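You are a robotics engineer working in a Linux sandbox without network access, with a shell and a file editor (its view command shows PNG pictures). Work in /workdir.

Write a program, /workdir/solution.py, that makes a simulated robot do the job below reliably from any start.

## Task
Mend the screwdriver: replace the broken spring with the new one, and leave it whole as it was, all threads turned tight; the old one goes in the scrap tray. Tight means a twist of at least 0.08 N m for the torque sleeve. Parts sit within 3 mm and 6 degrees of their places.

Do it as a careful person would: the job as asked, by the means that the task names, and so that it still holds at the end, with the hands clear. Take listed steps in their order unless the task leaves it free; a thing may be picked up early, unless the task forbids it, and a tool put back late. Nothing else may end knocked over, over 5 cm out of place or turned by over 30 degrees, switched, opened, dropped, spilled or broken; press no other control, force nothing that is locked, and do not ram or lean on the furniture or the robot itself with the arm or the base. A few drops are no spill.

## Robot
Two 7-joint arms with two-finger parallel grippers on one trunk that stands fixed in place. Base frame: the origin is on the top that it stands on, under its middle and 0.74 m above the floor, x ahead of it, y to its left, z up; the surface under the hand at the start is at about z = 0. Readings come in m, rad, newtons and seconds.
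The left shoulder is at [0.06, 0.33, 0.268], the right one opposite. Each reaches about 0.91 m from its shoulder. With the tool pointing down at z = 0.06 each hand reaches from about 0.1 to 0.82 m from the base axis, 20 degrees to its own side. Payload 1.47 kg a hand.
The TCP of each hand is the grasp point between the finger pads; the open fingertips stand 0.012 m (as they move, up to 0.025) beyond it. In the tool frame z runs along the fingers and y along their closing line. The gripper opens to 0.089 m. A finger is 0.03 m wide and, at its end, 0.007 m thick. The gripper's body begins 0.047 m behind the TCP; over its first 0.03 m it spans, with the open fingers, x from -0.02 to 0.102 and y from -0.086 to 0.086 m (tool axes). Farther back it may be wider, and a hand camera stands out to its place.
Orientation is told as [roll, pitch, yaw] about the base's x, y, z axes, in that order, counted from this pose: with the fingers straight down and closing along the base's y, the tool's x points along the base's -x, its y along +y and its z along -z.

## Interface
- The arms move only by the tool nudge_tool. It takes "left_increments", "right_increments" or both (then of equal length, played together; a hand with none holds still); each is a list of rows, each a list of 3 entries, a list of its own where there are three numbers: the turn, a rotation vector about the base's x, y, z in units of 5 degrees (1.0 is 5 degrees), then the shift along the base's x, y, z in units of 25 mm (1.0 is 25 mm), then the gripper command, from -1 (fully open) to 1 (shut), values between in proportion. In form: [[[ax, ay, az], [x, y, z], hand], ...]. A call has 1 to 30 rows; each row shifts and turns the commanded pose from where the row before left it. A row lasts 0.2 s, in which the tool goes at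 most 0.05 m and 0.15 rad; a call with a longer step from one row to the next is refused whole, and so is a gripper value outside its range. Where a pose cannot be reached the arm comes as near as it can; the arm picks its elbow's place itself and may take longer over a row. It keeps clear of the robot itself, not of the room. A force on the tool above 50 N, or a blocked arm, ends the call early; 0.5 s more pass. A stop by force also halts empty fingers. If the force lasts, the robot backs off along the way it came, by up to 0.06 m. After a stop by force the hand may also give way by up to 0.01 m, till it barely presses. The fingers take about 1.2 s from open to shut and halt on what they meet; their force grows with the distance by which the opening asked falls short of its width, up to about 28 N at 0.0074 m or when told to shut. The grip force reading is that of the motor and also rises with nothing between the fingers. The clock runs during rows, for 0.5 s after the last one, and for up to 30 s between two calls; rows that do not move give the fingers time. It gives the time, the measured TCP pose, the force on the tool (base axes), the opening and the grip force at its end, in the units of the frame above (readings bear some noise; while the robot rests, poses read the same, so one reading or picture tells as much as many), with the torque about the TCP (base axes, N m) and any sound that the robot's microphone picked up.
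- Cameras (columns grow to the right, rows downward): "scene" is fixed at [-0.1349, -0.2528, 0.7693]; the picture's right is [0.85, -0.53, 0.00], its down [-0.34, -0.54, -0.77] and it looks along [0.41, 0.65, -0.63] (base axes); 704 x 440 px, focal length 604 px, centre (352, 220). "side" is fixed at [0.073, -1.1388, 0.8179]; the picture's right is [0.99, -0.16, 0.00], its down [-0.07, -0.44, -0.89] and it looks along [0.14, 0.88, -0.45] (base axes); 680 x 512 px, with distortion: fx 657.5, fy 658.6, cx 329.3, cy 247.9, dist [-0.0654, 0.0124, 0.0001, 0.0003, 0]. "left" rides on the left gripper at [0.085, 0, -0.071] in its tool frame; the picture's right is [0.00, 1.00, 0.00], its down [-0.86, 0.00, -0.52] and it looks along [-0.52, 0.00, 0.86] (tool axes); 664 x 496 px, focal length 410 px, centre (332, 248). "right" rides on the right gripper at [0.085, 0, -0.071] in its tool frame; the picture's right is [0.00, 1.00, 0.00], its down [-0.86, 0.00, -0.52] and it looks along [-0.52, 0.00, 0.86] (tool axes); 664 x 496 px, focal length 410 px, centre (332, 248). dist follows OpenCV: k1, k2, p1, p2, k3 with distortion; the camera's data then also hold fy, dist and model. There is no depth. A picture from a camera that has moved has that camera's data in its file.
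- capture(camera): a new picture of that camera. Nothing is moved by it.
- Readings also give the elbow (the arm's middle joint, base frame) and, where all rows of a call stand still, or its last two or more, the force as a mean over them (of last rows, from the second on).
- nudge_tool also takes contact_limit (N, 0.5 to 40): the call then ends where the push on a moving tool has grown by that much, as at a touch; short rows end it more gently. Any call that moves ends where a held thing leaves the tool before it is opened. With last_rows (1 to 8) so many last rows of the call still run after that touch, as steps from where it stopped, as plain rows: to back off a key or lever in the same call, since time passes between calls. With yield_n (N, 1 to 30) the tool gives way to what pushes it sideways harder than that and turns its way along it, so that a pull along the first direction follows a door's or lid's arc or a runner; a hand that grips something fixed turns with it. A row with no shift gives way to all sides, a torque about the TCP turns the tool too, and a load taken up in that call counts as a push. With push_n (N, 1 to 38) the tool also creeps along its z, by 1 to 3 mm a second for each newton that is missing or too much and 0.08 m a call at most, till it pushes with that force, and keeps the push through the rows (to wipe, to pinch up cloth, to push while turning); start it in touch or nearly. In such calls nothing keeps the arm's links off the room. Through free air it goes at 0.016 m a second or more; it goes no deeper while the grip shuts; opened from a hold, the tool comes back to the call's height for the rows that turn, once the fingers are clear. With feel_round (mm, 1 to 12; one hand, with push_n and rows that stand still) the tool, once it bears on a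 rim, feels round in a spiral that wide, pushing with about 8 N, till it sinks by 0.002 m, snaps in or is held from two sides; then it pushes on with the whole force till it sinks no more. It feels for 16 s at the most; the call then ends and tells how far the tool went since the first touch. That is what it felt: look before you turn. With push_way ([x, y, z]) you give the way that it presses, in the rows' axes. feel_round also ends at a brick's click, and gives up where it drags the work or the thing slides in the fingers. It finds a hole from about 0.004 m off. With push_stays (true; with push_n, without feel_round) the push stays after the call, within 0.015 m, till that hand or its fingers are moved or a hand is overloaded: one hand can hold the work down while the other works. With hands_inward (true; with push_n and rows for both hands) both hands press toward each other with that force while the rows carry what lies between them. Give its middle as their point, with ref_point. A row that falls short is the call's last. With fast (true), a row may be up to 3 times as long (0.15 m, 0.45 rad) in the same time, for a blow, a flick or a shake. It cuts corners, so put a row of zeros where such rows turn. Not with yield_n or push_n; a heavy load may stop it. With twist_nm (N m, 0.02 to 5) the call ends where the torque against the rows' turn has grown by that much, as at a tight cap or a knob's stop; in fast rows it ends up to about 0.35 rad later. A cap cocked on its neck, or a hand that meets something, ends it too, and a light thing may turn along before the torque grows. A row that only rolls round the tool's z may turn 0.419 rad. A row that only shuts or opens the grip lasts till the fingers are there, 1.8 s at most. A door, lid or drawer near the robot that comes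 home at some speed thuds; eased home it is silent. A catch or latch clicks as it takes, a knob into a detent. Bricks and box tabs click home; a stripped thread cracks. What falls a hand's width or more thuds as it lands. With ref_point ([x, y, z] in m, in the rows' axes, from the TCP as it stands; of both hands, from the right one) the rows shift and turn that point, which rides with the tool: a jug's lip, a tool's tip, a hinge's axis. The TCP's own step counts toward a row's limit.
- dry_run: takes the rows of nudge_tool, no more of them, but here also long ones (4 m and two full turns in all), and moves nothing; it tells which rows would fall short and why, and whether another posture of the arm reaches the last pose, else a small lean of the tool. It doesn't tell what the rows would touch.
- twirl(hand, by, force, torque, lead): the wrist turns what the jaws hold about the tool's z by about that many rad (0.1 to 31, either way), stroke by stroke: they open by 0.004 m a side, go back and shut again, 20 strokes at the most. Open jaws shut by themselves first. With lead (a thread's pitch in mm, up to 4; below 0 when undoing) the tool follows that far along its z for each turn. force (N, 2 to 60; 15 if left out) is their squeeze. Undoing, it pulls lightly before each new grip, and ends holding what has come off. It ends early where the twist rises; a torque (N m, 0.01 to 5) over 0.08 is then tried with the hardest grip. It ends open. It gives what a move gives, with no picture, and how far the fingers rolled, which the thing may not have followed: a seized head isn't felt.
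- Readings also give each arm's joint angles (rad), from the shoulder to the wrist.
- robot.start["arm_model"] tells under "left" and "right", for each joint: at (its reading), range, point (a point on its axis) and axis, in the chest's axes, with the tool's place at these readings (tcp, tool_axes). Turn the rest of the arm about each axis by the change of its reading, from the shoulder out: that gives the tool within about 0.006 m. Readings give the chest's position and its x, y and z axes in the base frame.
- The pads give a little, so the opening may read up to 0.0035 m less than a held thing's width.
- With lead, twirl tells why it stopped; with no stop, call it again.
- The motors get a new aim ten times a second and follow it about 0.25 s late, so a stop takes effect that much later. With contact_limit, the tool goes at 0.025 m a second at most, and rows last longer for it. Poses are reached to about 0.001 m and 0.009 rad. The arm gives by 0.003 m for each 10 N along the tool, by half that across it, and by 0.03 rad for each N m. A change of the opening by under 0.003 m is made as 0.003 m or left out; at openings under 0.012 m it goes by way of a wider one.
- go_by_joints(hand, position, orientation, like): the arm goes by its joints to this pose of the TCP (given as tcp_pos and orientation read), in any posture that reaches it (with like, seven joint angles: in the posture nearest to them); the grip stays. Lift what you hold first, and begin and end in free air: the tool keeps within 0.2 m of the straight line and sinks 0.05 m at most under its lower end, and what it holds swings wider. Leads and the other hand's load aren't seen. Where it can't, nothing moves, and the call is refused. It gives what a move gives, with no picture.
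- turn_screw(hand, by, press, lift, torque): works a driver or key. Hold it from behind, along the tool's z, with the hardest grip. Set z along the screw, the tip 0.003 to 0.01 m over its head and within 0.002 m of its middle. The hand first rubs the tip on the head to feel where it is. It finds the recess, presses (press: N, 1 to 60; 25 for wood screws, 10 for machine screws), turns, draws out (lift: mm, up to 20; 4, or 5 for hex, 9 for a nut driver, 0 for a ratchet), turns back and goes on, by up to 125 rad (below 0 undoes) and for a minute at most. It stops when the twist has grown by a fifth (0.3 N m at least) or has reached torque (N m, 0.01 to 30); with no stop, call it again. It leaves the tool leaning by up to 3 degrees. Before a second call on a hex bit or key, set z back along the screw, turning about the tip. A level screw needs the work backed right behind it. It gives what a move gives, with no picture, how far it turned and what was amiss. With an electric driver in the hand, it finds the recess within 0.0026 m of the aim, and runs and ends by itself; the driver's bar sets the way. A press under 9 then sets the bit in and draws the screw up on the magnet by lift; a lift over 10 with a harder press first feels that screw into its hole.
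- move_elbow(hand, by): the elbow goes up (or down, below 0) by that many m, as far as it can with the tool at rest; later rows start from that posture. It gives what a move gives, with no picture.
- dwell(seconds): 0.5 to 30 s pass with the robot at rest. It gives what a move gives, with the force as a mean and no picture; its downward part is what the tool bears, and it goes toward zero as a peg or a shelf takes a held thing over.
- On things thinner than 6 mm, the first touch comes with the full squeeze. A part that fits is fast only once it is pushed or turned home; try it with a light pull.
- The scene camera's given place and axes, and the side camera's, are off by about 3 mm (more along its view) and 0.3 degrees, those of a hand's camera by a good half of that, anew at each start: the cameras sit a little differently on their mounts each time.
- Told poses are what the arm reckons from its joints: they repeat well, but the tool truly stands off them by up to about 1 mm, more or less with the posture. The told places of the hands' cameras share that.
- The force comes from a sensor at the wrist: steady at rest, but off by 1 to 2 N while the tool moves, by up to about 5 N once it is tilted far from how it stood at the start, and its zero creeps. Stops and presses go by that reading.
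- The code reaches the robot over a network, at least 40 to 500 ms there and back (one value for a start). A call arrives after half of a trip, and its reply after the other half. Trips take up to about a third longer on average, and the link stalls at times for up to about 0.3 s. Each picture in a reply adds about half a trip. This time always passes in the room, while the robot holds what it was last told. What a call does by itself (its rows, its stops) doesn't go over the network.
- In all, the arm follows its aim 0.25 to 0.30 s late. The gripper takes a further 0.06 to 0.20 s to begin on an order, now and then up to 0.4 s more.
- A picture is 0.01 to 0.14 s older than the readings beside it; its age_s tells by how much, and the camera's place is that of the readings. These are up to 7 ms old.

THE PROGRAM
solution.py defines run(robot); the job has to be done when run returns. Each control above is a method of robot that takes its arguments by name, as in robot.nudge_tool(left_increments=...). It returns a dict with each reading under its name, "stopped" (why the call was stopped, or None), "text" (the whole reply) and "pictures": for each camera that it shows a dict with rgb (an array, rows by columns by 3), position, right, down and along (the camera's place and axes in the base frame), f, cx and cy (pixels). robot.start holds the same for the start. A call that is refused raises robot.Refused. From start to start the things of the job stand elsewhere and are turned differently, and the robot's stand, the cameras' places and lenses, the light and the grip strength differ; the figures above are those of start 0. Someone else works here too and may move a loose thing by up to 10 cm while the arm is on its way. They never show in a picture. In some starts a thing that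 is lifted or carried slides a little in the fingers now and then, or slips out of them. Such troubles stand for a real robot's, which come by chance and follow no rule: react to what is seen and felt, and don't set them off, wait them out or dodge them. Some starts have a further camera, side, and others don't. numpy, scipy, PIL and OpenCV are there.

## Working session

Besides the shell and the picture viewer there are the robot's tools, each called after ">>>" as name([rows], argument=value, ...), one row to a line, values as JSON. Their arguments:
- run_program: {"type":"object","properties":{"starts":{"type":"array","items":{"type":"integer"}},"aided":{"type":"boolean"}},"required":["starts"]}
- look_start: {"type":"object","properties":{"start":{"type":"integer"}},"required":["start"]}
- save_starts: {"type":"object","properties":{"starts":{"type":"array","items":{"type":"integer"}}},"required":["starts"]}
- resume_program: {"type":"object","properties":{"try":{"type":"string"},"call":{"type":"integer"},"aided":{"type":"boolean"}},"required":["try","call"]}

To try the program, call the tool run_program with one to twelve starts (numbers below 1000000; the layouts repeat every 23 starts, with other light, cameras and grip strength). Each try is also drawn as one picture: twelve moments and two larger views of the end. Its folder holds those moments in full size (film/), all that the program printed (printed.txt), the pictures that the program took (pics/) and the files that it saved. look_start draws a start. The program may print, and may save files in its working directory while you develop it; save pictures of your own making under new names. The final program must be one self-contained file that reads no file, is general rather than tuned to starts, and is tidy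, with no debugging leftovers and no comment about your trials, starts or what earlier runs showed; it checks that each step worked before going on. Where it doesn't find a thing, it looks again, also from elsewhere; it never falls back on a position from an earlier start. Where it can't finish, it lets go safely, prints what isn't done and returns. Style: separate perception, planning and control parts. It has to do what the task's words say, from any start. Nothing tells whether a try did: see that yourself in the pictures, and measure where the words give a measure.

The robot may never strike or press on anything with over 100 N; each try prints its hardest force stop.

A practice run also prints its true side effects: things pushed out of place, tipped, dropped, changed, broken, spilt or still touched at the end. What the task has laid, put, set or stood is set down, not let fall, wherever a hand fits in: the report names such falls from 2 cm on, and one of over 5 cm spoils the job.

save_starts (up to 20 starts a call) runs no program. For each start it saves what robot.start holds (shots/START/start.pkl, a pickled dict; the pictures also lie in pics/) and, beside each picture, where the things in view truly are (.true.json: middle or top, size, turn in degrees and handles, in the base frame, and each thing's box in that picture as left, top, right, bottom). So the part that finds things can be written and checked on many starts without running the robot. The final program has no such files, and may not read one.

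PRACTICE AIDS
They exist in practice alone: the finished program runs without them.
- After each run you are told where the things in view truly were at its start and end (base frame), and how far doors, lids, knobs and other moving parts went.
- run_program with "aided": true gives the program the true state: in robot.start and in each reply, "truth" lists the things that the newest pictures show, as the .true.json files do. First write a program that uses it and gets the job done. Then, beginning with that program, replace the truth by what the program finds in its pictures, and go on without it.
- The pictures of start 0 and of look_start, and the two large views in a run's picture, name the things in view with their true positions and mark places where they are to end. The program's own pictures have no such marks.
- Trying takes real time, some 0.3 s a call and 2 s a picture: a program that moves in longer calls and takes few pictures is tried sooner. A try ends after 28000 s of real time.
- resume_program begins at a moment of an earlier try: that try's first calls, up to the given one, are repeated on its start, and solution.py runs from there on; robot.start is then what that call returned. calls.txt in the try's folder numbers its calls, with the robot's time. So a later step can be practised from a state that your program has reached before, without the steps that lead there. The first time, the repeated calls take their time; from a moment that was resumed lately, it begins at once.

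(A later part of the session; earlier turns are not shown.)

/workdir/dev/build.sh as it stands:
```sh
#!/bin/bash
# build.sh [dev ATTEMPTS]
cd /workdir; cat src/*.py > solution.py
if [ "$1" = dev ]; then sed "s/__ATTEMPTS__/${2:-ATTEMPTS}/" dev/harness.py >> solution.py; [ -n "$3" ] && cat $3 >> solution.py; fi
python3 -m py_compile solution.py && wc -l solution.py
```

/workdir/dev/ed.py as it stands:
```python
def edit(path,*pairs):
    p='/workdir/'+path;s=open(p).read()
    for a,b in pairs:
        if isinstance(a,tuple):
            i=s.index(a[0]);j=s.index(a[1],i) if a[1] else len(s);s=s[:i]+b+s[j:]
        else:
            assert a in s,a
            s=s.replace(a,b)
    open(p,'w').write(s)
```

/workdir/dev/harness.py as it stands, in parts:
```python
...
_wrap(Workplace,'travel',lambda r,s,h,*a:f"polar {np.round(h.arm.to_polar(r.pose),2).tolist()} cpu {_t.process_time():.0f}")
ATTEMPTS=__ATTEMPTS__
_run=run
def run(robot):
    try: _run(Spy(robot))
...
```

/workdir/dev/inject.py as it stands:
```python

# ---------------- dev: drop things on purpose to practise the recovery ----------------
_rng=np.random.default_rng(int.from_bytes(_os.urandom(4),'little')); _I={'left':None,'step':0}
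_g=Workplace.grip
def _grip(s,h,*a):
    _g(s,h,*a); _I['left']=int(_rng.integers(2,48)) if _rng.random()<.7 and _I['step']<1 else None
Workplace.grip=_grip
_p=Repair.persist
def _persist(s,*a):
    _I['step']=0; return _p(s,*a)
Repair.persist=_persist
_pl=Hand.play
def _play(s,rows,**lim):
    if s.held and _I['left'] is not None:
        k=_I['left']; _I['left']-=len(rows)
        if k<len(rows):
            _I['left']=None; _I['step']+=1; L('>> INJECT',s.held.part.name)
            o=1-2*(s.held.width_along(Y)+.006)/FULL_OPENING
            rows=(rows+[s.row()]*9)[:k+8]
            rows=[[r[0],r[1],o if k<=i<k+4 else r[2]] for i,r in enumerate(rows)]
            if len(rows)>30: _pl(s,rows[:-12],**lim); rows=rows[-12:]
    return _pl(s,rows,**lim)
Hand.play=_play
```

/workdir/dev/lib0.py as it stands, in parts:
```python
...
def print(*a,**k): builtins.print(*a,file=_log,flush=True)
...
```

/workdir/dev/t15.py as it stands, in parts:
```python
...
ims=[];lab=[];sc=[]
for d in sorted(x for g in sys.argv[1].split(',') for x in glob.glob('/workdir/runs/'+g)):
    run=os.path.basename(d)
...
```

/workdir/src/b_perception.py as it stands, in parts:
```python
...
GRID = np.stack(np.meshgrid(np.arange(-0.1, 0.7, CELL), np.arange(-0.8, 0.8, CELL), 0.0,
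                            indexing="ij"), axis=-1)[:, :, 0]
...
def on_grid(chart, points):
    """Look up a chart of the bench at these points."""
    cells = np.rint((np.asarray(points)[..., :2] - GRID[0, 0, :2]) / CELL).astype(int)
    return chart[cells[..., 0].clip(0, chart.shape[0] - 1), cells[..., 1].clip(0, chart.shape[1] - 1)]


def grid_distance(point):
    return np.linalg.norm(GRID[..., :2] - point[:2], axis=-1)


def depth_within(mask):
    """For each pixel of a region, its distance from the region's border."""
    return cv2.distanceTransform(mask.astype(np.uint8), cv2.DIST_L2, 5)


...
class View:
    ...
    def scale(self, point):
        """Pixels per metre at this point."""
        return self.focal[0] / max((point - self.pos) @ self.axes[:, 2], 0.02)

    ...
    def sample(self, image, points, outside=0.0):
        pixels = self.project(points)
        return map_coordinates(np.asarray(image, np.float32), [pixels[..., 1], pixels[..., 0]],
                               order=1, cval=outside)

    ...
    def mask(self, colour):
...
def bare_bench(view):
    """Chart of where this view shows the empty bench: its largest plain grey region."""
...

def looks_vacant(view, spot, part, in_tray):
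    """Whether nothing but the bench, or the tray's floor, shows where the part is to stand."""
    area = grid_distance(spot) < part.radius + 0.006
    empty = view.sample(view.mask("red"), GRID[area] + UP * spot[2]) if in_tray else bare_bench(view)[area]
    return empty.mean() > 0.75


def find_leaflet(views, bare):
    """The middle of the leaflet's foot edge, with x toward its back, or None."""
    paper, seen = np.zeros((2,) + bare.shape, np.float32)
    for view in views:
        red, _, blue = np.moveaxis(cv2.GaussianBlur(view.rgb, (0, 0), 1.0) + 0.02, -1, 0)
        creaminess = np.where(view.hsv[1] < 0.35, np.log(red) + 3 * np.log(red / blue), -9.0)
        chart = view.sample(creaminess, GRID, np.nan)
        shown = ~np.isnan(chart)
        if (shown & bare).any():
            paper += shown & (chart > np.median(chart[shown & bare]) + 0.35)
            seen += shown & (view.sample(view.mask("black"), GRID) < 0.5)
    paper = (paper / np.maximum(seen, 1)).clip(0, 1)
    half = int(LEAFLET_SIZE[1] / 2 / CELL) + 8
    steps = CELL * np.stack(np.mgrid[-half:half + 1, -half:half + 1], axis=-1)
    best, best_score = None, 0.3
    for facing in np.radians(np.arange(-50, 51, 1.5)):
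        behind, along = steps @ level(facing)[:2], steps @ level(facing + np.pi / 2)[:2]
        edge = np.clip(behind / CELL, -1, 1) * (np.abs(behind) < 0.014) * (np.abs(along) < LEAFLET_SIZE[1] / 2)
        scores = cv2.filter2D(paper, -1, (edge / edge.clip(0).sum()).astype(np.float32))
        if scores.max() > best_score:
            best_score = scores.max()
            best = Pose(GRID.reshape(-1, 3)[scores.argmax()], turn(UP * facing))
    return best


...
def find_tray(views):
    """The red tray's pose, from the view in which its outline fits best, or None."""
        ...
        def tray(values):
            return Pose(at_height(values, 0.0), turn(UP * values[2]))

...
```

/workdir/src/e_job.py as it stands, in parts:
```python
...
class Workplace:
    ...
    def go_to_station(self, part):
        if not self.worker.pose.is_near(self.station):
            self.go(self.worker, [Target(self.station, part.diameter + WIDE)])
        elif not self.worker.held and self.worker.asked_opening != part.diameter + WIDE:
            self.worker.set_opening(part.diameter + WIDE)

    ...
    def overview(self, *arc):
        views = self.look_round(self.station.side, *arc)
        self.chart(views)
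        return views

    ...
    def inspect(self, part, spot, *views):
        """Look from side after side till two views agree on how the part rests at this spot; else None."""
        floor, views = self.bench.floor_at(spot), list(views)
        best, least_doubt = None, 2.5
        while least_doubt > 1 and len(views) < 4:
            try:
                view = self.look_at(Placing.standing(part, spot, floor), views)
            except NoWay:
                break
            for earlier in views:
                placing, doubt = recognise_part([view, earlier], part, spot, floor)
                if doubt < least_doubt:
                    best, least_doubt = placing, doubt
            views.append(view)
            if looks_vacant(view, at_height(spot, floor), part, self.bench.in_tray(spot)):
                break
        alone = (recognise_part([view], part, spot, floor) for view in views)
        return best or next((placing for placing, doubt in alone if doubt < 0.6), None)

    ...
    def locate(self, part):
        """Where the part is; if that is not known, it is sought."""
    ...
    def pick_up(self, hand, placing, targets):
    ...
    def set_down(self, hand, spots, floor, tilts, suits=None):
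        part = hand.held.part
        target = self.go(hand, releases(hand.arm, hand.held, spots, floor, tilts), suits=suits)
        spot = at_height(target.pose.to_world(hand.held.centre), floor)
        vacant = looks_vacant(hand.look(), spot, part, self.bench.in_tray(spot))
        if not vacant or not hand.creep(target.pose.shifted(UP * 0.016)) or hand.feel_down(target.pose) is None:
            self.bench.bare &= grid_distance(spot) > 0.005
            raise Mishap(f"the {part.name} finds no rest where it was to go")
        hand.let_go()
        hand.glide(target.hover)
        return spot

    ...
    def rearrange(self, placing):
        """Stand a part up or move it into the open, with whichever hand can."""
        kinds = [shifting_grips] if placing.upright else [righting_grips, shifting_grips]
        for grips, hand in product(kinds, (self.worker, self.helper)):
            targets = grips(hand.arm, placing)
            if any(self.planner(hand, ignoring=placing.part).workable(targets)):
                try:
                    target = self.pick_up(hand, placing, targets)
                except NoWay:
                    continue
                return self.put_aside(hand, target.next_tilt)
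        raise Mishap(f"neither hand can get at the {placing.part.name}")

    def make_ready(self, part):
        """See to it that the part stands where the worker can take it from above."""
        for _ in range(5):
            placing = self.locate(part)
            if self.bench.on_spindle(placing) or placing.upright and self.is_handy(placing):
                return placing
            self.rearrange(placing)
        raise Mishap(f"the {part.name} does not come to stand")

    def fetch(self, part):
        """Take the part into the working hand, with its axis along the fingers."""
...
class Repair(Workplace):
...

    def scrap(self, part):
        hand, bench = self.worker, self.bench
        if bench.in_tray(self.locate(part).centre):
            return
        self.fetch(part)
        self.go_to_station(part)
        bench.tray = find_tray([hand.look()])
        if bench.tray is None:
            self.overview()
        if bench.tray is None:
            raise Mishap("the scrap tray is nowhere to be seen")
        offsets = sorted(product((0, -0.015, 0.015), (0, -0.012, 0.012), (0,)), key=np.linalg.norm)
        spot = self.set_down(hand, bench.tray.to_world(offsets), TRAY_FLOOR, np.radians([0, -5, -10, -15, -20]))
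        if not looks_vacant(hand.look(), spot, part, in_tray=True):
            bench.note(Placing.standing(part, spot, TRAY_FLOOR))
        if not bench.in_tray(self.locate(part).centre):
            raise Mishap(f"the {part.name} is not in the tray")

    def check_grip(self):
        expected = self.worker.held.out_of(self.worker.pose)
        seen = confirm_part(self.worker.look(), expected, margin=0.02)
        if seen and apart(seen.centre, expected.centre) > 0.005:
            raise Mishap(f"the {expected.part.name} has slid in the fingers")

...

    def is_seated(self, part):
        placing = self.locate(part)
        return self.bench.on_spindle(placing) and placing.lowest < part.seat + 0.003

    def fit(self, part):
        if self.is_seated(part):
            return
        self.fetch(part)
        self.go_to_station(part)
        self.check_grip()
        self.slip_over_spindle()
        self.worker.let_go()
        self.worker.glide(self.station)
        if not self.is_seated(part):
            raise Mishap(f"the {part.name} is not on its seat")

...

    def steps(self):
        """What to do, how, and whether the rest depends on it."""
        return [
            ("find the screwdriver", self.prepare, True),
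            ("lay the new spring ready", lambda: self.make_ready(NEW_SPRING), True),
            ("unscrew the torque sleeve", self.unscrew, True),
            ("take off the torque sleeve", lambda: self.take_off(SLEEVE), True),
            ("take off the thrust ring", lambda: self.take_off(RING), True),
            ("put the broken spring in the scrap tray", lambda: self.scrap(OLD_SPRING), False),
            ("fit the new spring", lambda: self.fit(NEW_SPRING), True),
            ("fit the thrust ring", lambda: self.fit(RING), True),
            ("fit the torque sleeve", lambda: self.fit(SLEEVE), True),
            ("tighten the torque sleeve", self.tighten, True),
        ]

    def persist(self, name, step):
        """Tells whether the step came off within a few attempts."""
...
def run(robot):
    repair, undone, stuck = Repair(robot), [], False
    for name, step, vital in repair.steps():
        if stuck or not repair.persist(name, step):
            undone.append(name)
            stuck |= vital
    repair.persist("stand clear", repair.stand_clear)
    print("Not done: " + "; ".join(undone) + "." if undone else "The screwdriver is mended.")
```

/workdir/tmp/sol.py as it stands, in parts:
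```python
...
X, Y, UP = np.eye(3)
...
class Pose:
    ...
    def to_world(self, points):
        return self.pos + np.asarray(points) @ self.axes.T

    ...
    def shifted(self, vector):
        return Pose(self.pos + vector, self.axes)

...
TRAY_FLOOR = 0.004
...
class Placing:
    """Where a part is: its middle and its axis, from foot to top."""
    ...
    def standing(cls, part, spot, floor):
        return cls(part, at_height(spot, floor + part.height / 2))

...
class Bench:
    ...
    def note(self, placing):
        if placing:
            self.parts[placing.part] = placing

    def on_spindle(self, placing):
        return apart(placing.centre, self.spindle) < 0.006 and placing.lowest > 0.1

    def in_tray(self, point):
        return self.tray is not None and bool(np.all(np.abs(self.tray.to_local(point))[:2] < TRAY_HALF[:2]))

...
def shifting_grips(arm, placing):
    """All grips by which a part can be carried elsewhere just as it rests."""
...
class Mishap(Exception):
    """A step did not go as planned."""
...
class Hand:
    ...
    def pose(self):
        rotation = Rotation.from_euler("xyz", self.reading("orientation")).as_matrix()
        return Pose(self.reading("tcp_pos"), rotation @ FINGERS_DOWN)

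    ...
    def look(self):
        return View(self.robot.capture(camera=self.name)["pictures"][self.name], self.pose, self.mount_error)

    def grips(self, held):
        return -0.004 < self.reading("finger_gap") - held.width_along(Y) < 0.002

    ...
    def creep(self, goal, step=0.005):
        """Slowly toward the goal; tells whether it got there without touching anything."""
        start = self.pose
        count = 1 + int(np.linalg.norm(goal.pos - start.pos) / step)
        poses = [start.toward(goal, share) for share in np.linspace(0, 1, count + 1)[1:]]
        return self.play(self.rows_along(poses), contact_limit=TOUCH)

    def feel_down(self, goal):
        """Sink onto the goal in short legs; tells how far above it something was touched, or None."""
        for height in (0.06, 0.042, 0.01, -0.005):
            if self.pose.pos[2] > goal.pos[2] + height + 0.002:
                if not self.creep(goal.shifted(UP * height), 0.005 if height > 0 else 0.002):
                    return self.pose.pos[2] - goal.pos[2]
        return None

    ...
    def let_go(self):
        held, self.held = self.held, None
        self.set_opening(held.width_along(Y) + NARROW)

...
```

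>>> run_program(starts=[12,10,21,6,8,1,7,11,13,16,18,19], aided=true)

```text
start 12: the program ran to its end; ended at 87 s after 36 calls; force stops 0; side effects: none; picture: runs/014_start12/film.png
truly, at the start (base frame, m): new spring middle [0.22, 0.42, 0.01], turned 73.0 degrees; torque sleeve middle [0.2, 0.36, 0.174], turned -90.0 degrees; scrap tray top [0.18, 0.52, 0.004], turned -90.0 degrees; channel chart middle [0.541, -0.285, 0.133], turned -90.0 degrees; ageing supply middle [0.33, -0.285, 0.038], turned -90.0 degrees; pink and blue fan jig middle [0.349, -0.507, 0.031], turned -90.0 degrees; purple and green fan jig middle [0.349, -0.063, 0.031], turned -90.0 degrees; wide red plug middle [0.202, -0.193, 0.005], turned -90.0 degrees
truly, at the end (base frame, m): new spring middle [0.22, 0.42, 0.01], turned 73.0 degrees; torque sleeve middle [0.2, 0.36, 0.174], turned -90.0 degrees; scrap tray top [0.18, 0.52, 0.004], turned -90.0 degrees; ageing supply middle [0.33, -0.285, 0.038], turned -90.0 degrees; channel chart middle [0.541, -0.285, 0.133], turned -90.0 degrees; purple and green fan jig middle [0.349, -0.063, 0.031], turned -90.0 degrees; scrap tray middle [0.18, 0.52, 0.015], turned -90.0 degrees; wide red plug middle [0.202, -0.193, 0.005], turned -90.0 degrees; narrow white plug middle [0.201, -0.106, 0.005], turned -90.0 degrees
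While trying to lay the new spring ready: neither hand can get at the new spring.
While trying to lay the new spring ready: neither hand can get at the new spring.
While trying to lay the new spring ready: neither hand can get at the new spring.
While trying to lay the new spring ready: neither hand can get at the new spring.
While trying to lay the new spring ready: neither hand can get at the new spring.
While trying to lay the new spring ready: neither hand can get at the new spring.
Not done: lay the new spring ready; unscrew the torque sleeve; take off the torque sleeve; take off the thrust ring; put the broken spring in the scrap tray; fit the new spring; fit the thrust ring; fit the torque sleeve; tighten the torque sleeve.

start 10: the program ran to its end; ended at 74 s after 38 calls; force stops 0; side effects: none; picture: runs/014_start10/film.png
truly, at the start (base frame, m): new spring middle [0.239, 0.262, 0.01], turned 84.0 degrees; torque sleeve middle [0.2, 0.36, 0.174], turned -90.0 degrees; scrap tray top [0.18, 0.52, 0.004], turned -90.0 degrees; purple and green fan jig middle [0.349, -0.063, 0.031], turned -90.0 degrees; clutch leaflet middle [0.4, 0.27, 0.133], turned -96.0 degrees; wide white plug middle [0.202, -0.059, 0.005], turned -90.0 degrees; scrap tray middle [0.18, 0.52, 0.015], turned -90.0 degrees; narrow white plug middle [0.201, -0.107, 0.005], turned -90.0 degrees; channel chart middle [0.541, -0.285, 0.133], turned -90.0 degrees
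truly, at the end (base frame, m): new spring middle [0.239, 0.262, 0.01], turned 84.0 degrees; torque sleeve middle [0.2, 0.36, 0.174], turned -90.0 degrees; scrap tray top [0.18, 0.52, 0.004], turned -90.0 degrees; ageing supply middle [0.33, -0.285, 0.038], turned -90.0 degrees; channel chart middle [0.541, -0.285, 0.133], turned -90.0 degrees; purple and green fan jig middle [0.349, -0.063, 0.031], turned -90.0 degrees; scrap tray middle [0.18, 0.52, 0.015], turned -90.0 degrees; wide red plug middle [0.202, -0.194, 0.005], turned -90.0 degrees; narrow white plug middle [0.201, -0.107, 0.005], turned -90.0 degrees
While trying to lay the new spring ready: neither hand can get at the new spring.
While trying to lay the new spring ready: neither hand can get at the new spring.
While trying to lay the new spring ready: neither hand can get at the new spring.
While trying to lay the new spring ready: neither hand can get at the new spring.
While trying to lay the new spring ready: neither hand can get at the new spring.
While trying to lay the new spring ready: neither hand can get at the new spring.
Not done: lay the new spring ready; unscrew the torque sleeve; take off the torque sleeve; take off the thrust ring; put the broken spring in the scrap tray; fit the new spring; fit the thrust ring; fit the torque sleeve; tighten the torque sleeve.

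start 21: the program ran to its end; ended at 383 s after 190 calls; force stops 0; side effects: none; picture: runs/014_start21/film.png
truly, at the start (base frame, m): new spring middle [0.22, 0.175, 0.01], turned -88.0 degrees; torque sleeve middle [0.2, 0.36, 0.174], turned -90.0 degrees; scrap tray top [0.18, 0.52, 0.004], turned -90.0 degrees; purple and green fan jig middle [0.349, -0.063, 0.031], turned -90.0 degrees; scrap tray middle [0.18, 0.52, 0.015], turned -90.0 degrees
truly, at the end (base frame, m): new spring middle [0.231, 0.175, 0.01], turned -86.0 degrees; thrust ring middle [0.146, 0.082, 0.005], turned -143.0 degrees; torque sleeve middle [0.186, 0.171, 0.018], turned -83.0 degrees; broken spring middle [0.181, 0.52, 0.014], turned -83.0 degrees; scrap tray top [0.18, 0.52, 0.004], turned -90.0 degrees; ageing supply middle [0.33, -0.285, 0.038], turned -90.0 degrees; channel chart middle [0.541, -0.285, 0.133], turned -90.0 degrees; purple and green fan jig middle [0.349, -0.063, 0.031], turned -90.0 degrees; scrap tray middle [0.18, 0.52, 0.015], turned -90.0 degrees; wide red plug middle [0.202, -0.193, 0.005], turned -90.0 degrees; narrow white plug middle [0.201, -0.106, 0.005], turned -90.0 degrees
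While trying to take off the torque sleeve: the torque sleeve slipped out of the fingers.
While trying to take off the thrust ring: the thrust ring slipped out of the fingers.
While trying to put the broken spring in the scrap tray: the broken spring slipped out of the fingers.
While trying to fit the new spring: neither hand can get at the new spring.
While trying to fit the new spring: neither hand can get at the new spring.
While trying to fit the new spring: neither hand can get at the new spring.
While trying to fit the new spring: neither hand can get at the new spring.
While trying to fit the new spring: neither hand can get at the new spring.
While trying to fit the new spring: neither hand can get at the new spring.
Not done: fit the new spring; fit the thrust ring; fit the torque sleeve; tighten the torque sleeve.

start 6: the program ran to its end; ended at 108 s after 39 calls; force stops 0; side effects: none; picture: runs/014_start6/film.png
truly, at the start (base frame, m): new spring middle [0.158, 0.249, 0.01], turned 8.0 degrees; torque sleeve middle [0.2, 0.31, 0.174], turned -90.0 degrees; scrap tray top [0.18, 0.47, 0.004], turned -90.0 degrees; clutch leaflet middle [0.452, 0.214, 0.133], turned -86.0 degrees; purple and green fan jig middle [0.349, -0.113, 0.031], turned -90.0 degrees
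truly, at the end (base frame, m): new spring middle [0.158, 0.249, 0.01], turned 8.0 degrees; torque sleeve middle [0.2, 0.31, 0.174], turned -90.0 degrees; scrap tray top [0.18, 0.47, 0.004], turned -90.0 degrees; purple and green fan jig middle [0.349, -0.113, 0.031], turned -90.0 degrees; ageing supply middle [0.33, -0.335, 0.038], turned -90.0 degrees; channel chart middle [0.541, -0.335, 0.133], turned -90.0 degrees; narrow white plug middle [0.201, -0.157, 0.005], turned -90.0 degrees; wide red plug middle [0.202, -0.244, 0.005], turned -90.0 degrees; wide white plug middle [0.202, -0.109, 0.005], turned -90.0 degrees
While trying to lay the new spring ready: neither hand can get at the new spring.
While trying to lay the new spring ready: neither hand can get at the new spring.
While trying to lay the new spring ready: neither hand can get at the new spring.
While trying to lay the new spring ready: neither hand can get at the new spring.
While trying to lay the new spring ready: neither hand can get at the new spring.
While trying to lay the new spring ready: neither hand can get at the new spring.
Not done: lay the new spring ready; unscrew the torque sleeve; take off the torque sleeve; take off the thrust ring; put the broken spring in the scrap tray; fit the new spring; fit the thrust ring; fit the torque sleeve; tighten the torque sleeve.

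start 8: the program ran to its end; ended at 118 s after 39 calls; force stops 0; side effects: none; picture: runs/014_start8/film.png
truly, at the start (base frame, m): new spring middle [0.054, 0.215, 0.01], turned -34.0 degrees; torque sleeve middle [0.2, 0.31, 0.174], turned -90.0 degrees; scrap tray top [0.18, 0.47, 0.004], turned -90.0 degrees; purple and green fan jig middle [0.349, -0.113, 0.031], turned -90.0 degrees; cordless screwdriver middle [0.2, 0.31, 0.114], turned -90.0 degrees; wide white plug middle [0.202, -0.109, 0.005], turned -90.0 degrees; narrow white plug middle [0.201, -0.157, 0.005], turned -90.0 degrees; scrap tray middle [0.18, 0.47, 0.015], turned -90.0 degrees
truly, at the end (base frame, m): new spring middle [0.054, 0.215, 0.01], turned -34.0 degrees; torque sleeve middle [0.2, 0.31, 0.174], turned -90.0 degrees; scrap tray top [0.18, 0.47, 0.004], turned -90.0 degrees; purple and green fan jig middle [0.349, -0.113, 0.031], turned -90.0 degrees; ageing supply middle [0.33, -0.335, 0.038], turned -90.0 degrees; channel chart middle [0.541, -0.335, 0.133], turned -90.0 degrees; narrow white plug middle [0.201, -0.157, 0.005], turned -90.0 degrees; wide red plug middle [0.202, -0.244, 0.005], turned -90.0 degrees; wide white plug middle [0.202, -0.109, 0.005], turned -90.0 degrees
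While trying to lay the new spring ready: neither hand can get at the new spring.
While trying to lay the new spring ready: neither hand can get at the new spring.
While trying to lay the new spring ready: neither hand can get at the new spring.
While trying to lay the new spring ready: neither hand can get at the new spring.
While trying to lay the new spring ready: neither hand can get at the new spring.
While trying to lay the new spring ready: neither hand can get at the new spring.
Not done: lay the new spring ready; unscrew the torque sleeve; take off the torque sleeve; take off the thrust ring; put the broken spring in the scrap tray; fit the new spring; fit the thrust ring; fit the torque sleeve; tighten the torque sleeve.

start 1: the program ran to its end; ended at 113 s after 40 calls; force stops 0; side effects: none; picture: runs/014_start1/film.png
truly, at the start (base frame, m): new spring middle [0.053, 0.18, 0.01], turned -43.0 degrees; torque sleeve middle [0.2, 0.31, 0.174], turned -90.0 degrees; scrap tray top [0.18, 0.47, 0.004], turned -90.0 degrees; purple and green fan jig middle [0.349, -0.113, 0.031], turned -90.0 degrees; clutch leaflet middle [0.44, 0.293, 0.133], turned -94.0 degrees; scrap tray middle [0.18, 0.47, 0.015], turned -90.0 degrees
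truly, at the end (base frame, m): new spring middle [0.053, 0.18, 0.01], turned -43.0 degrees; torque sleeve middle [0.2, 0.31, 0.174], turned -90.0 degrees; scrap tray top [0.18, 0.47, 0.004], turned -90.0 degrees; purple and green fan jig middle [0.349, -0.113, 0.031], turned -90.0 degrees; ageing supply middle [0.33, -0.335, 0.038], turned -90.0 degrees; channel chart middle [0.541, -0.335, 0.133], turned -90.0 degrees; narrow white plug middle [0.201, -0.156, 0.005], turned -90.0 degrees; wide red plug middle [0.202, -0.243, 0.005], turned -90.0 degrees; wide white plug middle [0.202, -0.109, 0.005], turned -90.0 degrees
While trying to lay the new spring ready: neither hand can get at the new spring.
While trying to lay the new spring ready: neither hand can get at the new spring.
While trying to lay the new spring ready: neither hand can get at the new spring.
While trying to lay the new spring ready: neither hand can get at the new spring.
While trying to lay the new spring ready: neither hand can get at the new spring.
While trying to lay the new spring ready: neither hand can get at the new spring.
Not done: lay the new spring ready; unscrew the torque sleeve; take off the torque sleeve; take off the thrust ring; put the broken spring in the scrap tray; fit the new spring; fit the thrust ring; fit the torque sleeve; tighten the torque sleeve.

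start 7: the program ran to its end; ended at 677 s after 365 calls; force stops 0; side effects: none; picture: runs/014_start7/film.png
truly, at the start (base frame, m): new spring middle [0.195, 0.153, 0.01], turned 42.0 degrees; torque sleeve middle [0.2, 0.31, 0.174], turned -90.0 degrees; scrap tray top [0.18, 0.47, 0.004], turned -90.0 degrees; clutch leaflet middle [0.459, 0.207, 0.133], turned -84.0 degrees; purple and green fan jig middle [0.349, -0.113, 0.031], turned -90.0 degrees; cordless screwdriver middle [0.2, 0.31, 0.114], turned -90.0 degrees; wide white plug middle [0.202, -0.109, 0.005], turned -90.0 degrees; narrow white plug middle [0.201, -0.157, 0.005], turned -90.0 degrees
truly, at the end (base frame, m): new spring middle [0.198, 0.31, 0.174], turned 74.0 degrees; thrust ring middle [0.2, 0.31, 0.189], turned 51.0 degrees; torque sleeve middle [0.2, 0.31, 0.174], turned -2.0 degrees; broken spring middle [0.179, 0.466, 0.014], turned -23.0 degrees; scrap tray top [0.18, 0.47, 0.004], turned -90.0 degrees; purple and green fan jig middle [0.349, -0.113, 0.031], turned -90.0 degrees; ageing supply middle [0.33, -0.335, 0.038], turned -90.0 degrees; channel chart middle [0.541, -0.335, 0.133], turned -90.0 degrees; narrow white plug middle [0.201, -0.157, 0.005], turned -90.0 degrees; wide red plug middle [0.202, -0.244, 0.005], turned -90.0 degrees; wide white plug middle [0.202, -0.109, 0.005], turned -90.0 degrees
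While trying to take off the thrust ring: the thrust ring slipped out of the fingers.
While trying to take off the thrust ring: the thrust ring slipped out of the fingers.
While trying to put the broken spring in the scrap tray: the broken spring slipped out of the fingers.
While trying to fit the new spring: the new spring slipped out of the fingers.
While trying to fit the thrust ring: the thrust ring is not in the fingers.
While trying to fit the thrust ring: the thrust ring slipped out of the fingers.
While trying to fit the torque sleeve: the torque sleeve slipped out of the fingers.
The screwdriver is mended.

start 11: the program ran to its end; ended at 78 s after 40 calls; force stops 0; side effects: none; picture: runs/014_start11/film.png
truly, at the start (base frame, m): new spring middle [0.164, 0.23, 0.01], turned -17.0 degrees; torque sleeve middle [0.2, 0.31, 0.174], turned -90.0 degrees; scrap tray top [0.18, 0.47, 0.004], turned -90.0 degrees; clutch leaflet middle [0.397, 0.201, 0.133], turned -93.0 degrees; purple and green fan jig middle [0.349, -0.113, 0.031], turned -90.0 degrees; wide white plug middle [0.202, -0.109, 0.005], turned -90.0 degrees; cordless screwdriver middle [0.2, 0.31, 0.114], turned -90.0 degrees
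truly, at the end (base frame, m): new spring middle [0.164, 0.23, 0.01], turned -17.0 degrees; torque sleeve middle [0.2, 0.31, 0.174], turned -90.0 degrees; scrap tray top [0.18, 0.47, 0.004], turned -90.0 degrees; purple and green fan jig middle [0.349, -0.113, 0.031], turned -90.0 degrees; ageing supply middle [0.33, -0.335, 0.038], turned -90.0 degrees; channel chart middle [0.541, -0.335, 0.133], turned -90.0 degrees; narrow white plug middle [0.201, -0.156, 0.005], turned -90.0 degrees; wide red plug middle [0.202, -0.243, 0.005], turned -90.0 degrees; wide white plug middle [0.202, -0.109, 0.005], turned -90.0 degrees
While trying to lay the new spring ready: neither hand can get at the new spring.
While trying to lay the new spring ready: neither hand can get at the new spring.
While trying to lay the new spring ready: neither hand can get at the new spring.
While trying to lay the new spring ready: neither hand can get at the new spring.
While trying to lay the new spring ready: neither hand can get at the new spring.
While trying to lay the new spring ready: neither hand can get at the new spring.
Not done: lay the new spring ready; unscrew the torque sleeve; take off the torque sleeve; take off the thrust ring; put the broken spring in the scrap tray; fit the new spring; fit the thrust ring; fit the torque sleeve; tighten the torque sleeve.

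start 13: the program ran to its end; ended at 273 s after 146 calls; force stops 0; side effects: cl sleeve is still touched; picture: runs/014_start13/film.png
truly, at the start (base frame, m): new spring middle [0.201, 0.164, 0.01], turned 138.0 degrees; torque sleeve middle [0.2, 0.31, 0.174], turned -90.0 degrees; scrap tray top [0.18, 0.47, 0.004], turned -90.0 degrees; clutch leaflet middle [0.43, 0.282, 0.133], turned -106.0 degrees; purple and green fan jig middle [0.349, -0.113, 0.031], turned -90.0 degrees; cordless screwdriver middle [0.2, 0.31, 0.114], turned -90.0 degrees
truly, at the end (base frame, m): new spring middle [0.201, 0.164, 0.01], turned 138.0 degrees; thrust ring middle [0.2, 0.31, 0.189], turned -90.0 degrees; torque sleeve middle [0.161, 0.107, 0.063], turned 39.0 degrees; broken spring middle [0.2, 0.311, 0.174], turned -90.0 degrees; scrap tray top [0.18, 0.47, 0.004], turned -90.0 degrees; cordless screwdriver middle [0.2, 0.31, 0.114], turned -90.0 degrees; wide white plug middle [0.202, -0.109, 0.005], turned -90.0 degrees; white charging lead middle [0.079, -0.132, 0.002]; narrow white plug middle [0.201, -0.156, 0.005], turned -90.0 degrees; purple and green fan jig middle [0.349, -0.113, 0.031], turned -90.0 degrees; clutch leaflet middle [0.43, 0.282, 0.133], turned -106.0 degrees; wide red plug middle [0.202, -0.243, 0.005], turned -90.0 degrees; scrap tray middle [0.18, 0.47, 0.015], turned -90.0 degrees; ageing supply middle [0.33, -0.335, 0.038], turned -90.0 degrees; channel chart middle [0.541, -0.335, 0.133], turned -90.0 degrees
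While trying to take off the torque sleeve: the torque sleeve finds no rest where it was to go.
While trying to take off the torque sleeve: the torque sleeve finds no rest where it was to go.
While trying to take off the torque sleeve: the torque sleeve finds no rest where it was to go.
While trying to take off the torque sleeve: the torque sleeve finds no rest where it was to go.
While trying to take off the torque sleeve: the torque sleeve finds no rest where it was to go.
While trying to take off the torque sleeve: the torque sleeve finds no rest where it was to go.
While trying to stand clear: the torque sleeve finds no rest where it was to go.
While trying to stand clear: the torque sleeve finds no rest where it was to go.
While trying to stand clear: the torque sleeve finds no rest where it was to go.
While trying to stand clear: the torque sleeve finds no rest where it was to go.
While trying to stand clear: the torque sleeve finds no rest where it was to go.
While trying to stand clear: the torque sleeve finds no rest where it was to go.
Not done: take off the torque sleeve; take off the thrust ring; put the broken spring in the scrap tray; fit the new spring; fit the thrust ring; fit the torque sleeve; tighten the torque sleeve.

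start 16: the program ran to its end; ended at 126 s after 41 calls; force stops 0; side effects: none; picture: runs/014_start16/film.png
truly, at the start (base frame, m): new spring middle [0.041, 0.199, 0.01], turned 143.0 degrees; torque sleeve middle [0.2, 0.31, 0.174], turned -90.0 degrees; scrap tray top [0.18, 0.47, 0.004], turned -90.0 degrees; purple and green fan jig middle [0.349, -0.113, 0.031], turned -90.0 degrees; clutch leaflet middle [0.456, 0.281, 0.133], turned -87.0 degrees; wide white plug middle [0.202, -0.109, 0.005], turned -90.0 degrees; cordless screwdriver middle [0.2, 0.31, 0.114], turned -90.0 degrees; scrap tray middle [0.18, 0.47, 0.015], turned -90.0 degrees
truly, at the end (base frame, m): new spring middle [0.041, 0.199, 0.01], turned 143.0 degrees; torque sleeve middle [0.2, 0.31, 0.174], turned -90.0 degrees; scrap tray top [0.18, 0.47, 0.004], turned -90.0 degrees; purple and green fan jig middle [0.349, -0.113, 0.031], turned -90.0 degrees; ageing supply middle [0.33, -0.335, 0.038], turned -90.0 degrees; channel chart middle [0.541, -0.335, 0.133], turned -90.0 degrees; narrow white plug middle [0.201, -0.156, 0.005], turned -90.0 degrees; wide red plug middle [0.202, -0.243, 0.005], turned -90.0 degrees; wide white plug middle [0.202, -0.109, 0.005], turned -90.0 degrees
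While trying to lay the new spring ready: neither hand can get at the new spring.
While trying to lay the new spring ready: neither hand can get at the new spring.
While trying to lay the new spring ready: neither hand can get at the new spring.
While trying to lay the new spring ready: neither hand can get at the new spring.
While trying to lay the new spring ready: neither hand can get at the new spring.
While trying to lay the new spring ready: neither hand can get at the new spring.
Not done: lay the new spring ready; unscrew the torque sleeve; take off the torque sleeve; take off the thrust ring; put the broken spring in the scrap tray; fit the new spring; fit the thrust ring; fit the torque sleeve; tighten the torque sleeve.

start 18: the program ran to its end; ended at 535 s after 280 calls; force stops 0; side effects: cl old was dropped, not set down; picture: runs/014_start18/film.png
truly, at the start (base frame, m): new spring middle [0.277, 0.249, 0.01], turned -95.0 degrees; torque sleeve middle [0.2, 0.31, 0.174], turned -90.0 degrees; scrap tray top [0.18, 0.47, 0.004], turned -90.0 degrees; clutch leaflet middle [0.449, 0.218, 0.133], turned -92.0 degrees; purple and green fan jig middle [0.349, -0.113, 0.031], turned -90.0 degrees; cordless screwdriver middle [0.2, 0.31, 0.114], turned -90.0 degrees
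truly, at the end (base frame, m): new spring middle [0.2, 0.311, 0.174], turned -99.0 degrees; thrust ring middle [0.2, 0.31, 0.189], turned -83.0 degrees; torque sleeve middle [0.2, 0.31, 0.174], turned -47.0 degrees; broken spring middle [0.207, 0.448, 0.014], turned 108.0 degrees; scrap tray top [0.18, 0.47, 0.004], turned -90.0 degrees; purple and green fan jig middle [0.349, -0.113, 0.031], turned -90.0 degrees; ageing supply middle [0.33, -0.335, 0.038], turned -90.0 degrees; channel chart middle [0.541, -0.335, 0.133], turned -90.0 degrees; narrow white plug middle [0.201, -0.156, 0.005], turned -90.0 degrees; wide red plug middle [0.202, -0.243, 0.005], turned -90.0 degrees; wide white plug middle [0.202, -0.109, 0.005], turned -90.0 degrees
While trying to take off the thrust ring: the thrust ring slipped out of the fingers.
While trying to put the broken spring in the scrap tray: the broken spring slipped out of the fingers.
While trying to fit the thrust ring: the thrust ring slipped out of the fingers.
While trying to fit the torque sleeve: the torque sleeve slipped out of the fingers.
The screwdriver is mended.

start 19: the program ran to its end; ended at 78 s after 39 calls; force stops 0; side effects: none; picture: runs/014_start19/film.png
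truly, at the start (base frame, m): new spring middle [0.213, 0.205, 0.01], turned 132.0 degrees; torque sleeve middle [0.2, 0.31, 0.174], turned -90.0 degrees; scrap tray top [0.18, 0.47, 0.004], turned -90.0 degrees; clutch leaflet middle [0.421, 0.278, 0.133], turned -85.0 degrees; purple and green fan jig middle [0.349, -0.113, 0.031], turned -90.0 degrees; cordless screwdriver middle [0.2, 0.31, 0.114], turned -90.0 degrees
truly, at the end (base frame, m): new spring middle [0.213, 0.205, 0.01], turned 132.0 degrees; torque sleeve middle [0.2, 0.31, 0.174], turned -90.0 degrees; scrap tray top [0.18, 0.47, 0.004], turned -90.0 degrees; purple and green fan jig middle [0.349, -0.113, 0.031], turned -90.0 degrees; ageing supply middle [0.33, -0.335, 0.038], turned -90.0 degrees; channel chart middle [0.541, -0.335, 0.133], turned -90.0 degrees; narrow white plug middle [0.201, -0.157, 0.005], turned -90.0 degrees; wide red plug middle [0.202, -0.244, 0.005], turned -90.0 degrees; wide white plug middle [0.202, -0.109, 0.005], turned -90.0 degrees
While trying to lay the new spring ready: neither hand can get at the new spring.
While trying to lay the new spring ready: neither hand can get at the new spring.
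While trying to lay the new spring ready: neither hand can get at the new spring.
While trying to lay the new spring ready: neither hand can get at the new spring.
While trying to lay the new spring ready: neither hand can get at the new spring.
While trying to lay the new spring ready: neither hand can get at the new spring.
Not done: lay the new spring ready; unscrew the torque sleeve; take off the torque sleeve; take off the thrust ring; put the broken spring in the scrap tray; fit the new spring; fit the thrust ring; fit the torque sleeve; tighten the torque sleeve.
```

```bash
cd /workdir; dev/lg 014_start13 0 999 130 | awk '/>> set_down/{f=1} f' | grep -v capture | head -22; dev/lg 014_start13 0 999 130 | grep -E 'vacant|feel_down' | tr '\n' ' '
```

```text
[105 202.5] >> set_down [left]
[107 208.9] l 25 (125.2,102.7,94.2) s-1.56 t-.00 F [.1,.2,.0] Mz .0 g .0357 q [.5,-.9,.9,3.0,.8,1.0,-.9] 
[107 208.9] travel -> polar [.24,-1.29,.03,-.26,-.0]
[108 208.9] looks_vacant -> True
[108 208.9] >> INJECT torque sleeve
[109 212.3] l 11 (125.5,102.5,54.0) s-1.55 t-.01 F [.1,.2,.2] Mz .0 g .0349 q [.7,-.6,.8,3.0,.6,.7,-.7] STOP touch
[109 212.3] !! MISHAP in set_down the torque sleeve finds no rest where it was to go
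[109 212.3] >> tidy_hands []
[110 215.3] l 12 (125.7,102.8,114.1) s-1.56 t-.01 F [.3,.1,-.2] Mz .0 g .0349 q [.7,-.8,.6,3.0,.5,1.0,-.7] 
[110 215.3] >> set_down [left]
[112 217.8] l 6 (179.0,69.8,94.5) s-1.14 t-.00 F [-.2,.2,-.1] Mz .0 g .0349 q [.5,-.5,.8,2.8,.5,.8,-.4] 
[112 217.8] travel -> polar [.29,-1.14,.03,-.0,-.01]
[113 217.8] looks_vacant -> False
[113 217.8] !! MISHAP in set_down the torque sleeve finds no rest where it was to go
[113 217.8] >> tidy_hands []
[113 217.8] >> set_down [left]
[115 219.9] l 3 (187.7,6.5,94.2) s-1.19 t-.00 F [.2,.5,.3] Mz -.01 g .0349 q [.3,-.3,.9,2.6,.3,.7,-.3] 
[115 219.9] travel -> polar [.35,-1.19,.03,.0,-.0]
[116 219.9] looks_vacant -> False
[116 219.9] !! MISHAP in set_down the torque sleeve finds no rest where it was to go
[116 219.9] >> tidy_hands []
[116 219.9] >> set_down [left]
[ 30 43.7] looks_vacant -> False [ 33 47.6] looks_vacant -> False [108 208.9] looks_vacant -> True [113 217.8] looks_vacant -> False [116 219.9] looks_vacant -> False [119 222.1] looks_vacant -> False [122 225.4] looks_vacant -> False [126 233.8] looks_vacant -> False [130 242.9] looks_vacant -> False [134 252.3] looks_vacant -> False [137 257.7] looks_vacant -> False [140 261.5] looks_vacant -> False [143 267.5] looks_vacant -> False [146 272.6] looks_vacant -> False 
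```

```bash
cd /workdir/dev && python3 - <<'E'
from ed import edit
edit('src/b_perception.py',
(('def looks_vacant','def find_leaflet'),'''def looks_vacant(view, spot, part, in_tray, holding=False):
    """Whether only the bench or the tray's floor shows where the part would stand, but for the held part itself."""
    area = GRID[grid_distance(spot) < part.radius + 0.006] + UP * spot[2]
    empty = view.sample(view.mask("red"), area) > 0.5 if in_tray else on_grid(bare_bench(view), area)
    if holding:
        empty |= view.sample(depth_within(~view.mask(part.colour)), area) < 0.006 * view.scale(spot)
    return empty.mean() > 0.75


'''))
edit('src/e_job.py',
('targets = grips(hand.arm, placing)','targets = list(grips(hand.arm, placing))'),
('''        vacant = looks_vacant(hand.look(), spot, part, self.bench.in_tray(spot))
        if not vacant or not hand.creep(target.pose.shifted(UP * 0.016)) or hand.feel_down(target.pose) is None:
''','''        vacant = looks_vacant(hand.look(), spot, part, self.bench.in_tray(spot), holding=True)
        if not vacant or hand.feel_down(target.pose) is None:
'''),
(('    def scrap(self','    def check_grip'),'''    def sight_tray(self):
        bench = self.bench
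        bench.tray = find_tray([self.worker.look()])
        if bench.tray is None:
            self.overview()
        if bench.tray is None:
            raise Mishap("the scrap tray is nowhere to be seen")

    def scrap(self, part):
        hand, bench, placing = self.worker, self.bench, self.locate(part)
        if bench.in_tray(placing.centre):
            self.pick_up(hand, placing, shifting_grips(hand.arm, placing))
        else:
            self.go_to_station(part)
            self.sight_tray()
            self.fetch(part)
        offsets = sorted(product((0, -0.015, 0.015), (0, -0.012, 0.012), (0,)), key=np.linalg.norm)
        tilts = hand.pose.tilt + np.radians([0, -5, 5, -10, 10, -15, -20])
        spot = self.set_down(hand, bench.tray.to_world(offsets), TRAY_FLOOR, tilts)
        if looks_vacant(hand.look(), spot, part, in_tray=True):
            raise Mishap(f"the {part.name} is not in the tray")
        bench.note(Placing.standing(part, spot, TRAY_FLOOR))

'''),
('''    def steps(self):''','''    def give_up(self):
        """Lower whatever is still held onto what is below it."""
        for hand in (self.worker, self.helper):
            if hand.held:
                with suppress(Mishap):
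                    hand.creep(hand.pose.shifted(-UP * hand.pose.pos[2]), 0.003)
                    hand.let_go()

    def steps(self):'''),
('''    repair.persist("stand clear", repair.stand_clear)
''','''    if not repair.persist("stand clear", repair.stand_clear):
        repair.give_up()
        if not repair.persist("stand clear", repair.stand_clear):
            undone.append("stand clear")
'''))
E
cat > rec.py <<'E'
"""rec.py RUNGLOB: one line per mishap with what followed"""
import sys,glob,re
for d in sorted(x for g in sys.argv[1].split(',') for x in glob.glob('/workdir/runs/'+g)):
    out=[];cur=None;last=''
    for l in open(d+'/log.txt'):
        m=re.match(r'\[\s*(\d+)\s+([\d.]+)\] (.*)',l)
        if not m: continue
        n,t,s=int(m[1]),float(m[2]),m[3].strip()
        if re.match(r'[lr] \d+ ',s): last=s[0]+re.sub(r'\.\d','',s.split()[2])
        if 'INJECT' in s: out.append('inj')
        if 'MISHAP' in s: out.append(f"\n   #{n} {s.split(' ',4)[4][4:][:38]} @{last}")
        if s.startswith('recognise_part') and any('#' in o for o in out):
            k=re.search(r'\((.*?)\) ax\[(.*?)\]',s);D=s.split('D=')[-1]
            if k:
                z=float(k[2].split(',')[2]);o=re.sub(r'\.\d','',k[1]).rsplit(',',1)[0]+('U' if z>.7 else 'D' if z<-.7 else 'L')+D[:3]
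            else: o='x'
            out.append(o)
        if s.startswith('>> rearrange'): out.append('RE')
        if s.startswith('>> overview'): out.append('OV')
        if s.startswith('>> persist'): out.append('|')
        if 'passed its limit' in s or 'Traceback' in s or 'REFUSED' in s: out.append(f'!!#{n}'+s[-60:])
    print(d.split('/')[-1],' '.join(out))
E
python3 rec.py '014_start7,014_start18,014_start21'
```

```text
014_start18 | | | | | inj 
   #127 thrust ring slipped out of the fingers @l(232,164,42) OV 233,162U0.1 | inj 
   #159 broken spring slipped out of the finge @l(190,477,91) OV 207,447L0.2 | | inj 
   #214 thrust ring slipped out of the fingers @l(201,309,220) | inj 
   #233 torque sleeve slipped out of the finge @l(200,308,195) | |
014_start21 | | | | inj 
   #101 torque sleeve slipped out of the finge @l(155,106,265) OV 184,171L0.4 | inj 
   #132 thrust ring slipped out of the fingers @l(238,258,271) 145,82U0.1 | inj 
   #163 broken spring slipped out of the finge @l(178,519,92) OV 180,520U0.3 | RE 
   #184 left hand finds no clear way @l(192,516,105) 
   #188 right hand finds no clear way @l(50,690,379) 
   #188 her hand can get at the new spring @l(50,690,379) RE 
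   #188 left hand finds no clear way @l(50,690,379) 
   #188 right hand finds no clear way @l(50,690,379) 
   #188 her hand can get at the new spring @l(50,690,379) RE 
   #188 left hand finds no clear way @l(50,690,379) 
   #188 right hand finds no clear way @l(50,690,379) 
   #188 her hand can get at the new spring @l(50,690,379) RE 
   #188 left hand finds no clear way @l(50,690,379) 
   #188 right hand finds no clear way @l(50,690,379) 
   #188 her hand can get at the new spring @l(50,690,379) RE 
   #188 left hand finds no clear way @l(50,690,379) 
   #188 right hand finds no clear way @l(50,690,379) 
   #188 her hand can get at the new spring @l(50,690,379) RE 
   #188 left hand finds no clear way @l(50,690,379) 
   #188 right hand finds no clear way @l(50,690,379) 
   #188 her hand can get at the new spring @l(50,690,379) |
014_start7 | | | | | 
   #124 thrust ring slipped out of the fingers @l(201,308,253) inj 
   #136 thrust ring slipped out of the fingers @l(275,204,42) OV 274,203U0.1 | inj 
   #168 broken spring slipped out of the finge @l(204,449,271) | inj 
   #195 new spring slipped out of the fingers @l(206,296,270) OV 194,152U0.2 | 
   #241 thrust ring is not in the fingers @l(275,203,27) OV 324,259U0.1 inj 
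   #272 thrust ring slipped out of the fingers @l(324,259,271) OV 324,256U0.1 | inj 
   #325 torque sleeve slipped out of the finge @l(200,308,274) | |
```

```bash
cd /workdir/dev && python3 - <<'E'
from ed import edit
edit('src/e_job.py',
(('    def is_seated','        self.fetch(part)\n        self.go_to_station(part)\n        self.check_grip()'),'''    def fit(self, part):
'''),
('''        if not self.is_seated(part):
''','''        placing = self.locate(part)
        if not self.bench.on_spindle(placing) or placing.lowest > part.seat + 0.003:
'''))
edit('dev/harness.py',("ATTEMPTS=__ATTEMPTS__","""ATTEMPTS=__ATTEMPTS__
def print(s):
    if not s.startswith('While'): _b.print(s[:60])"""))
E
cd ..; bash dev/build.sh dev 6 dev/inject.py
```

```text
1860 solution.py
```

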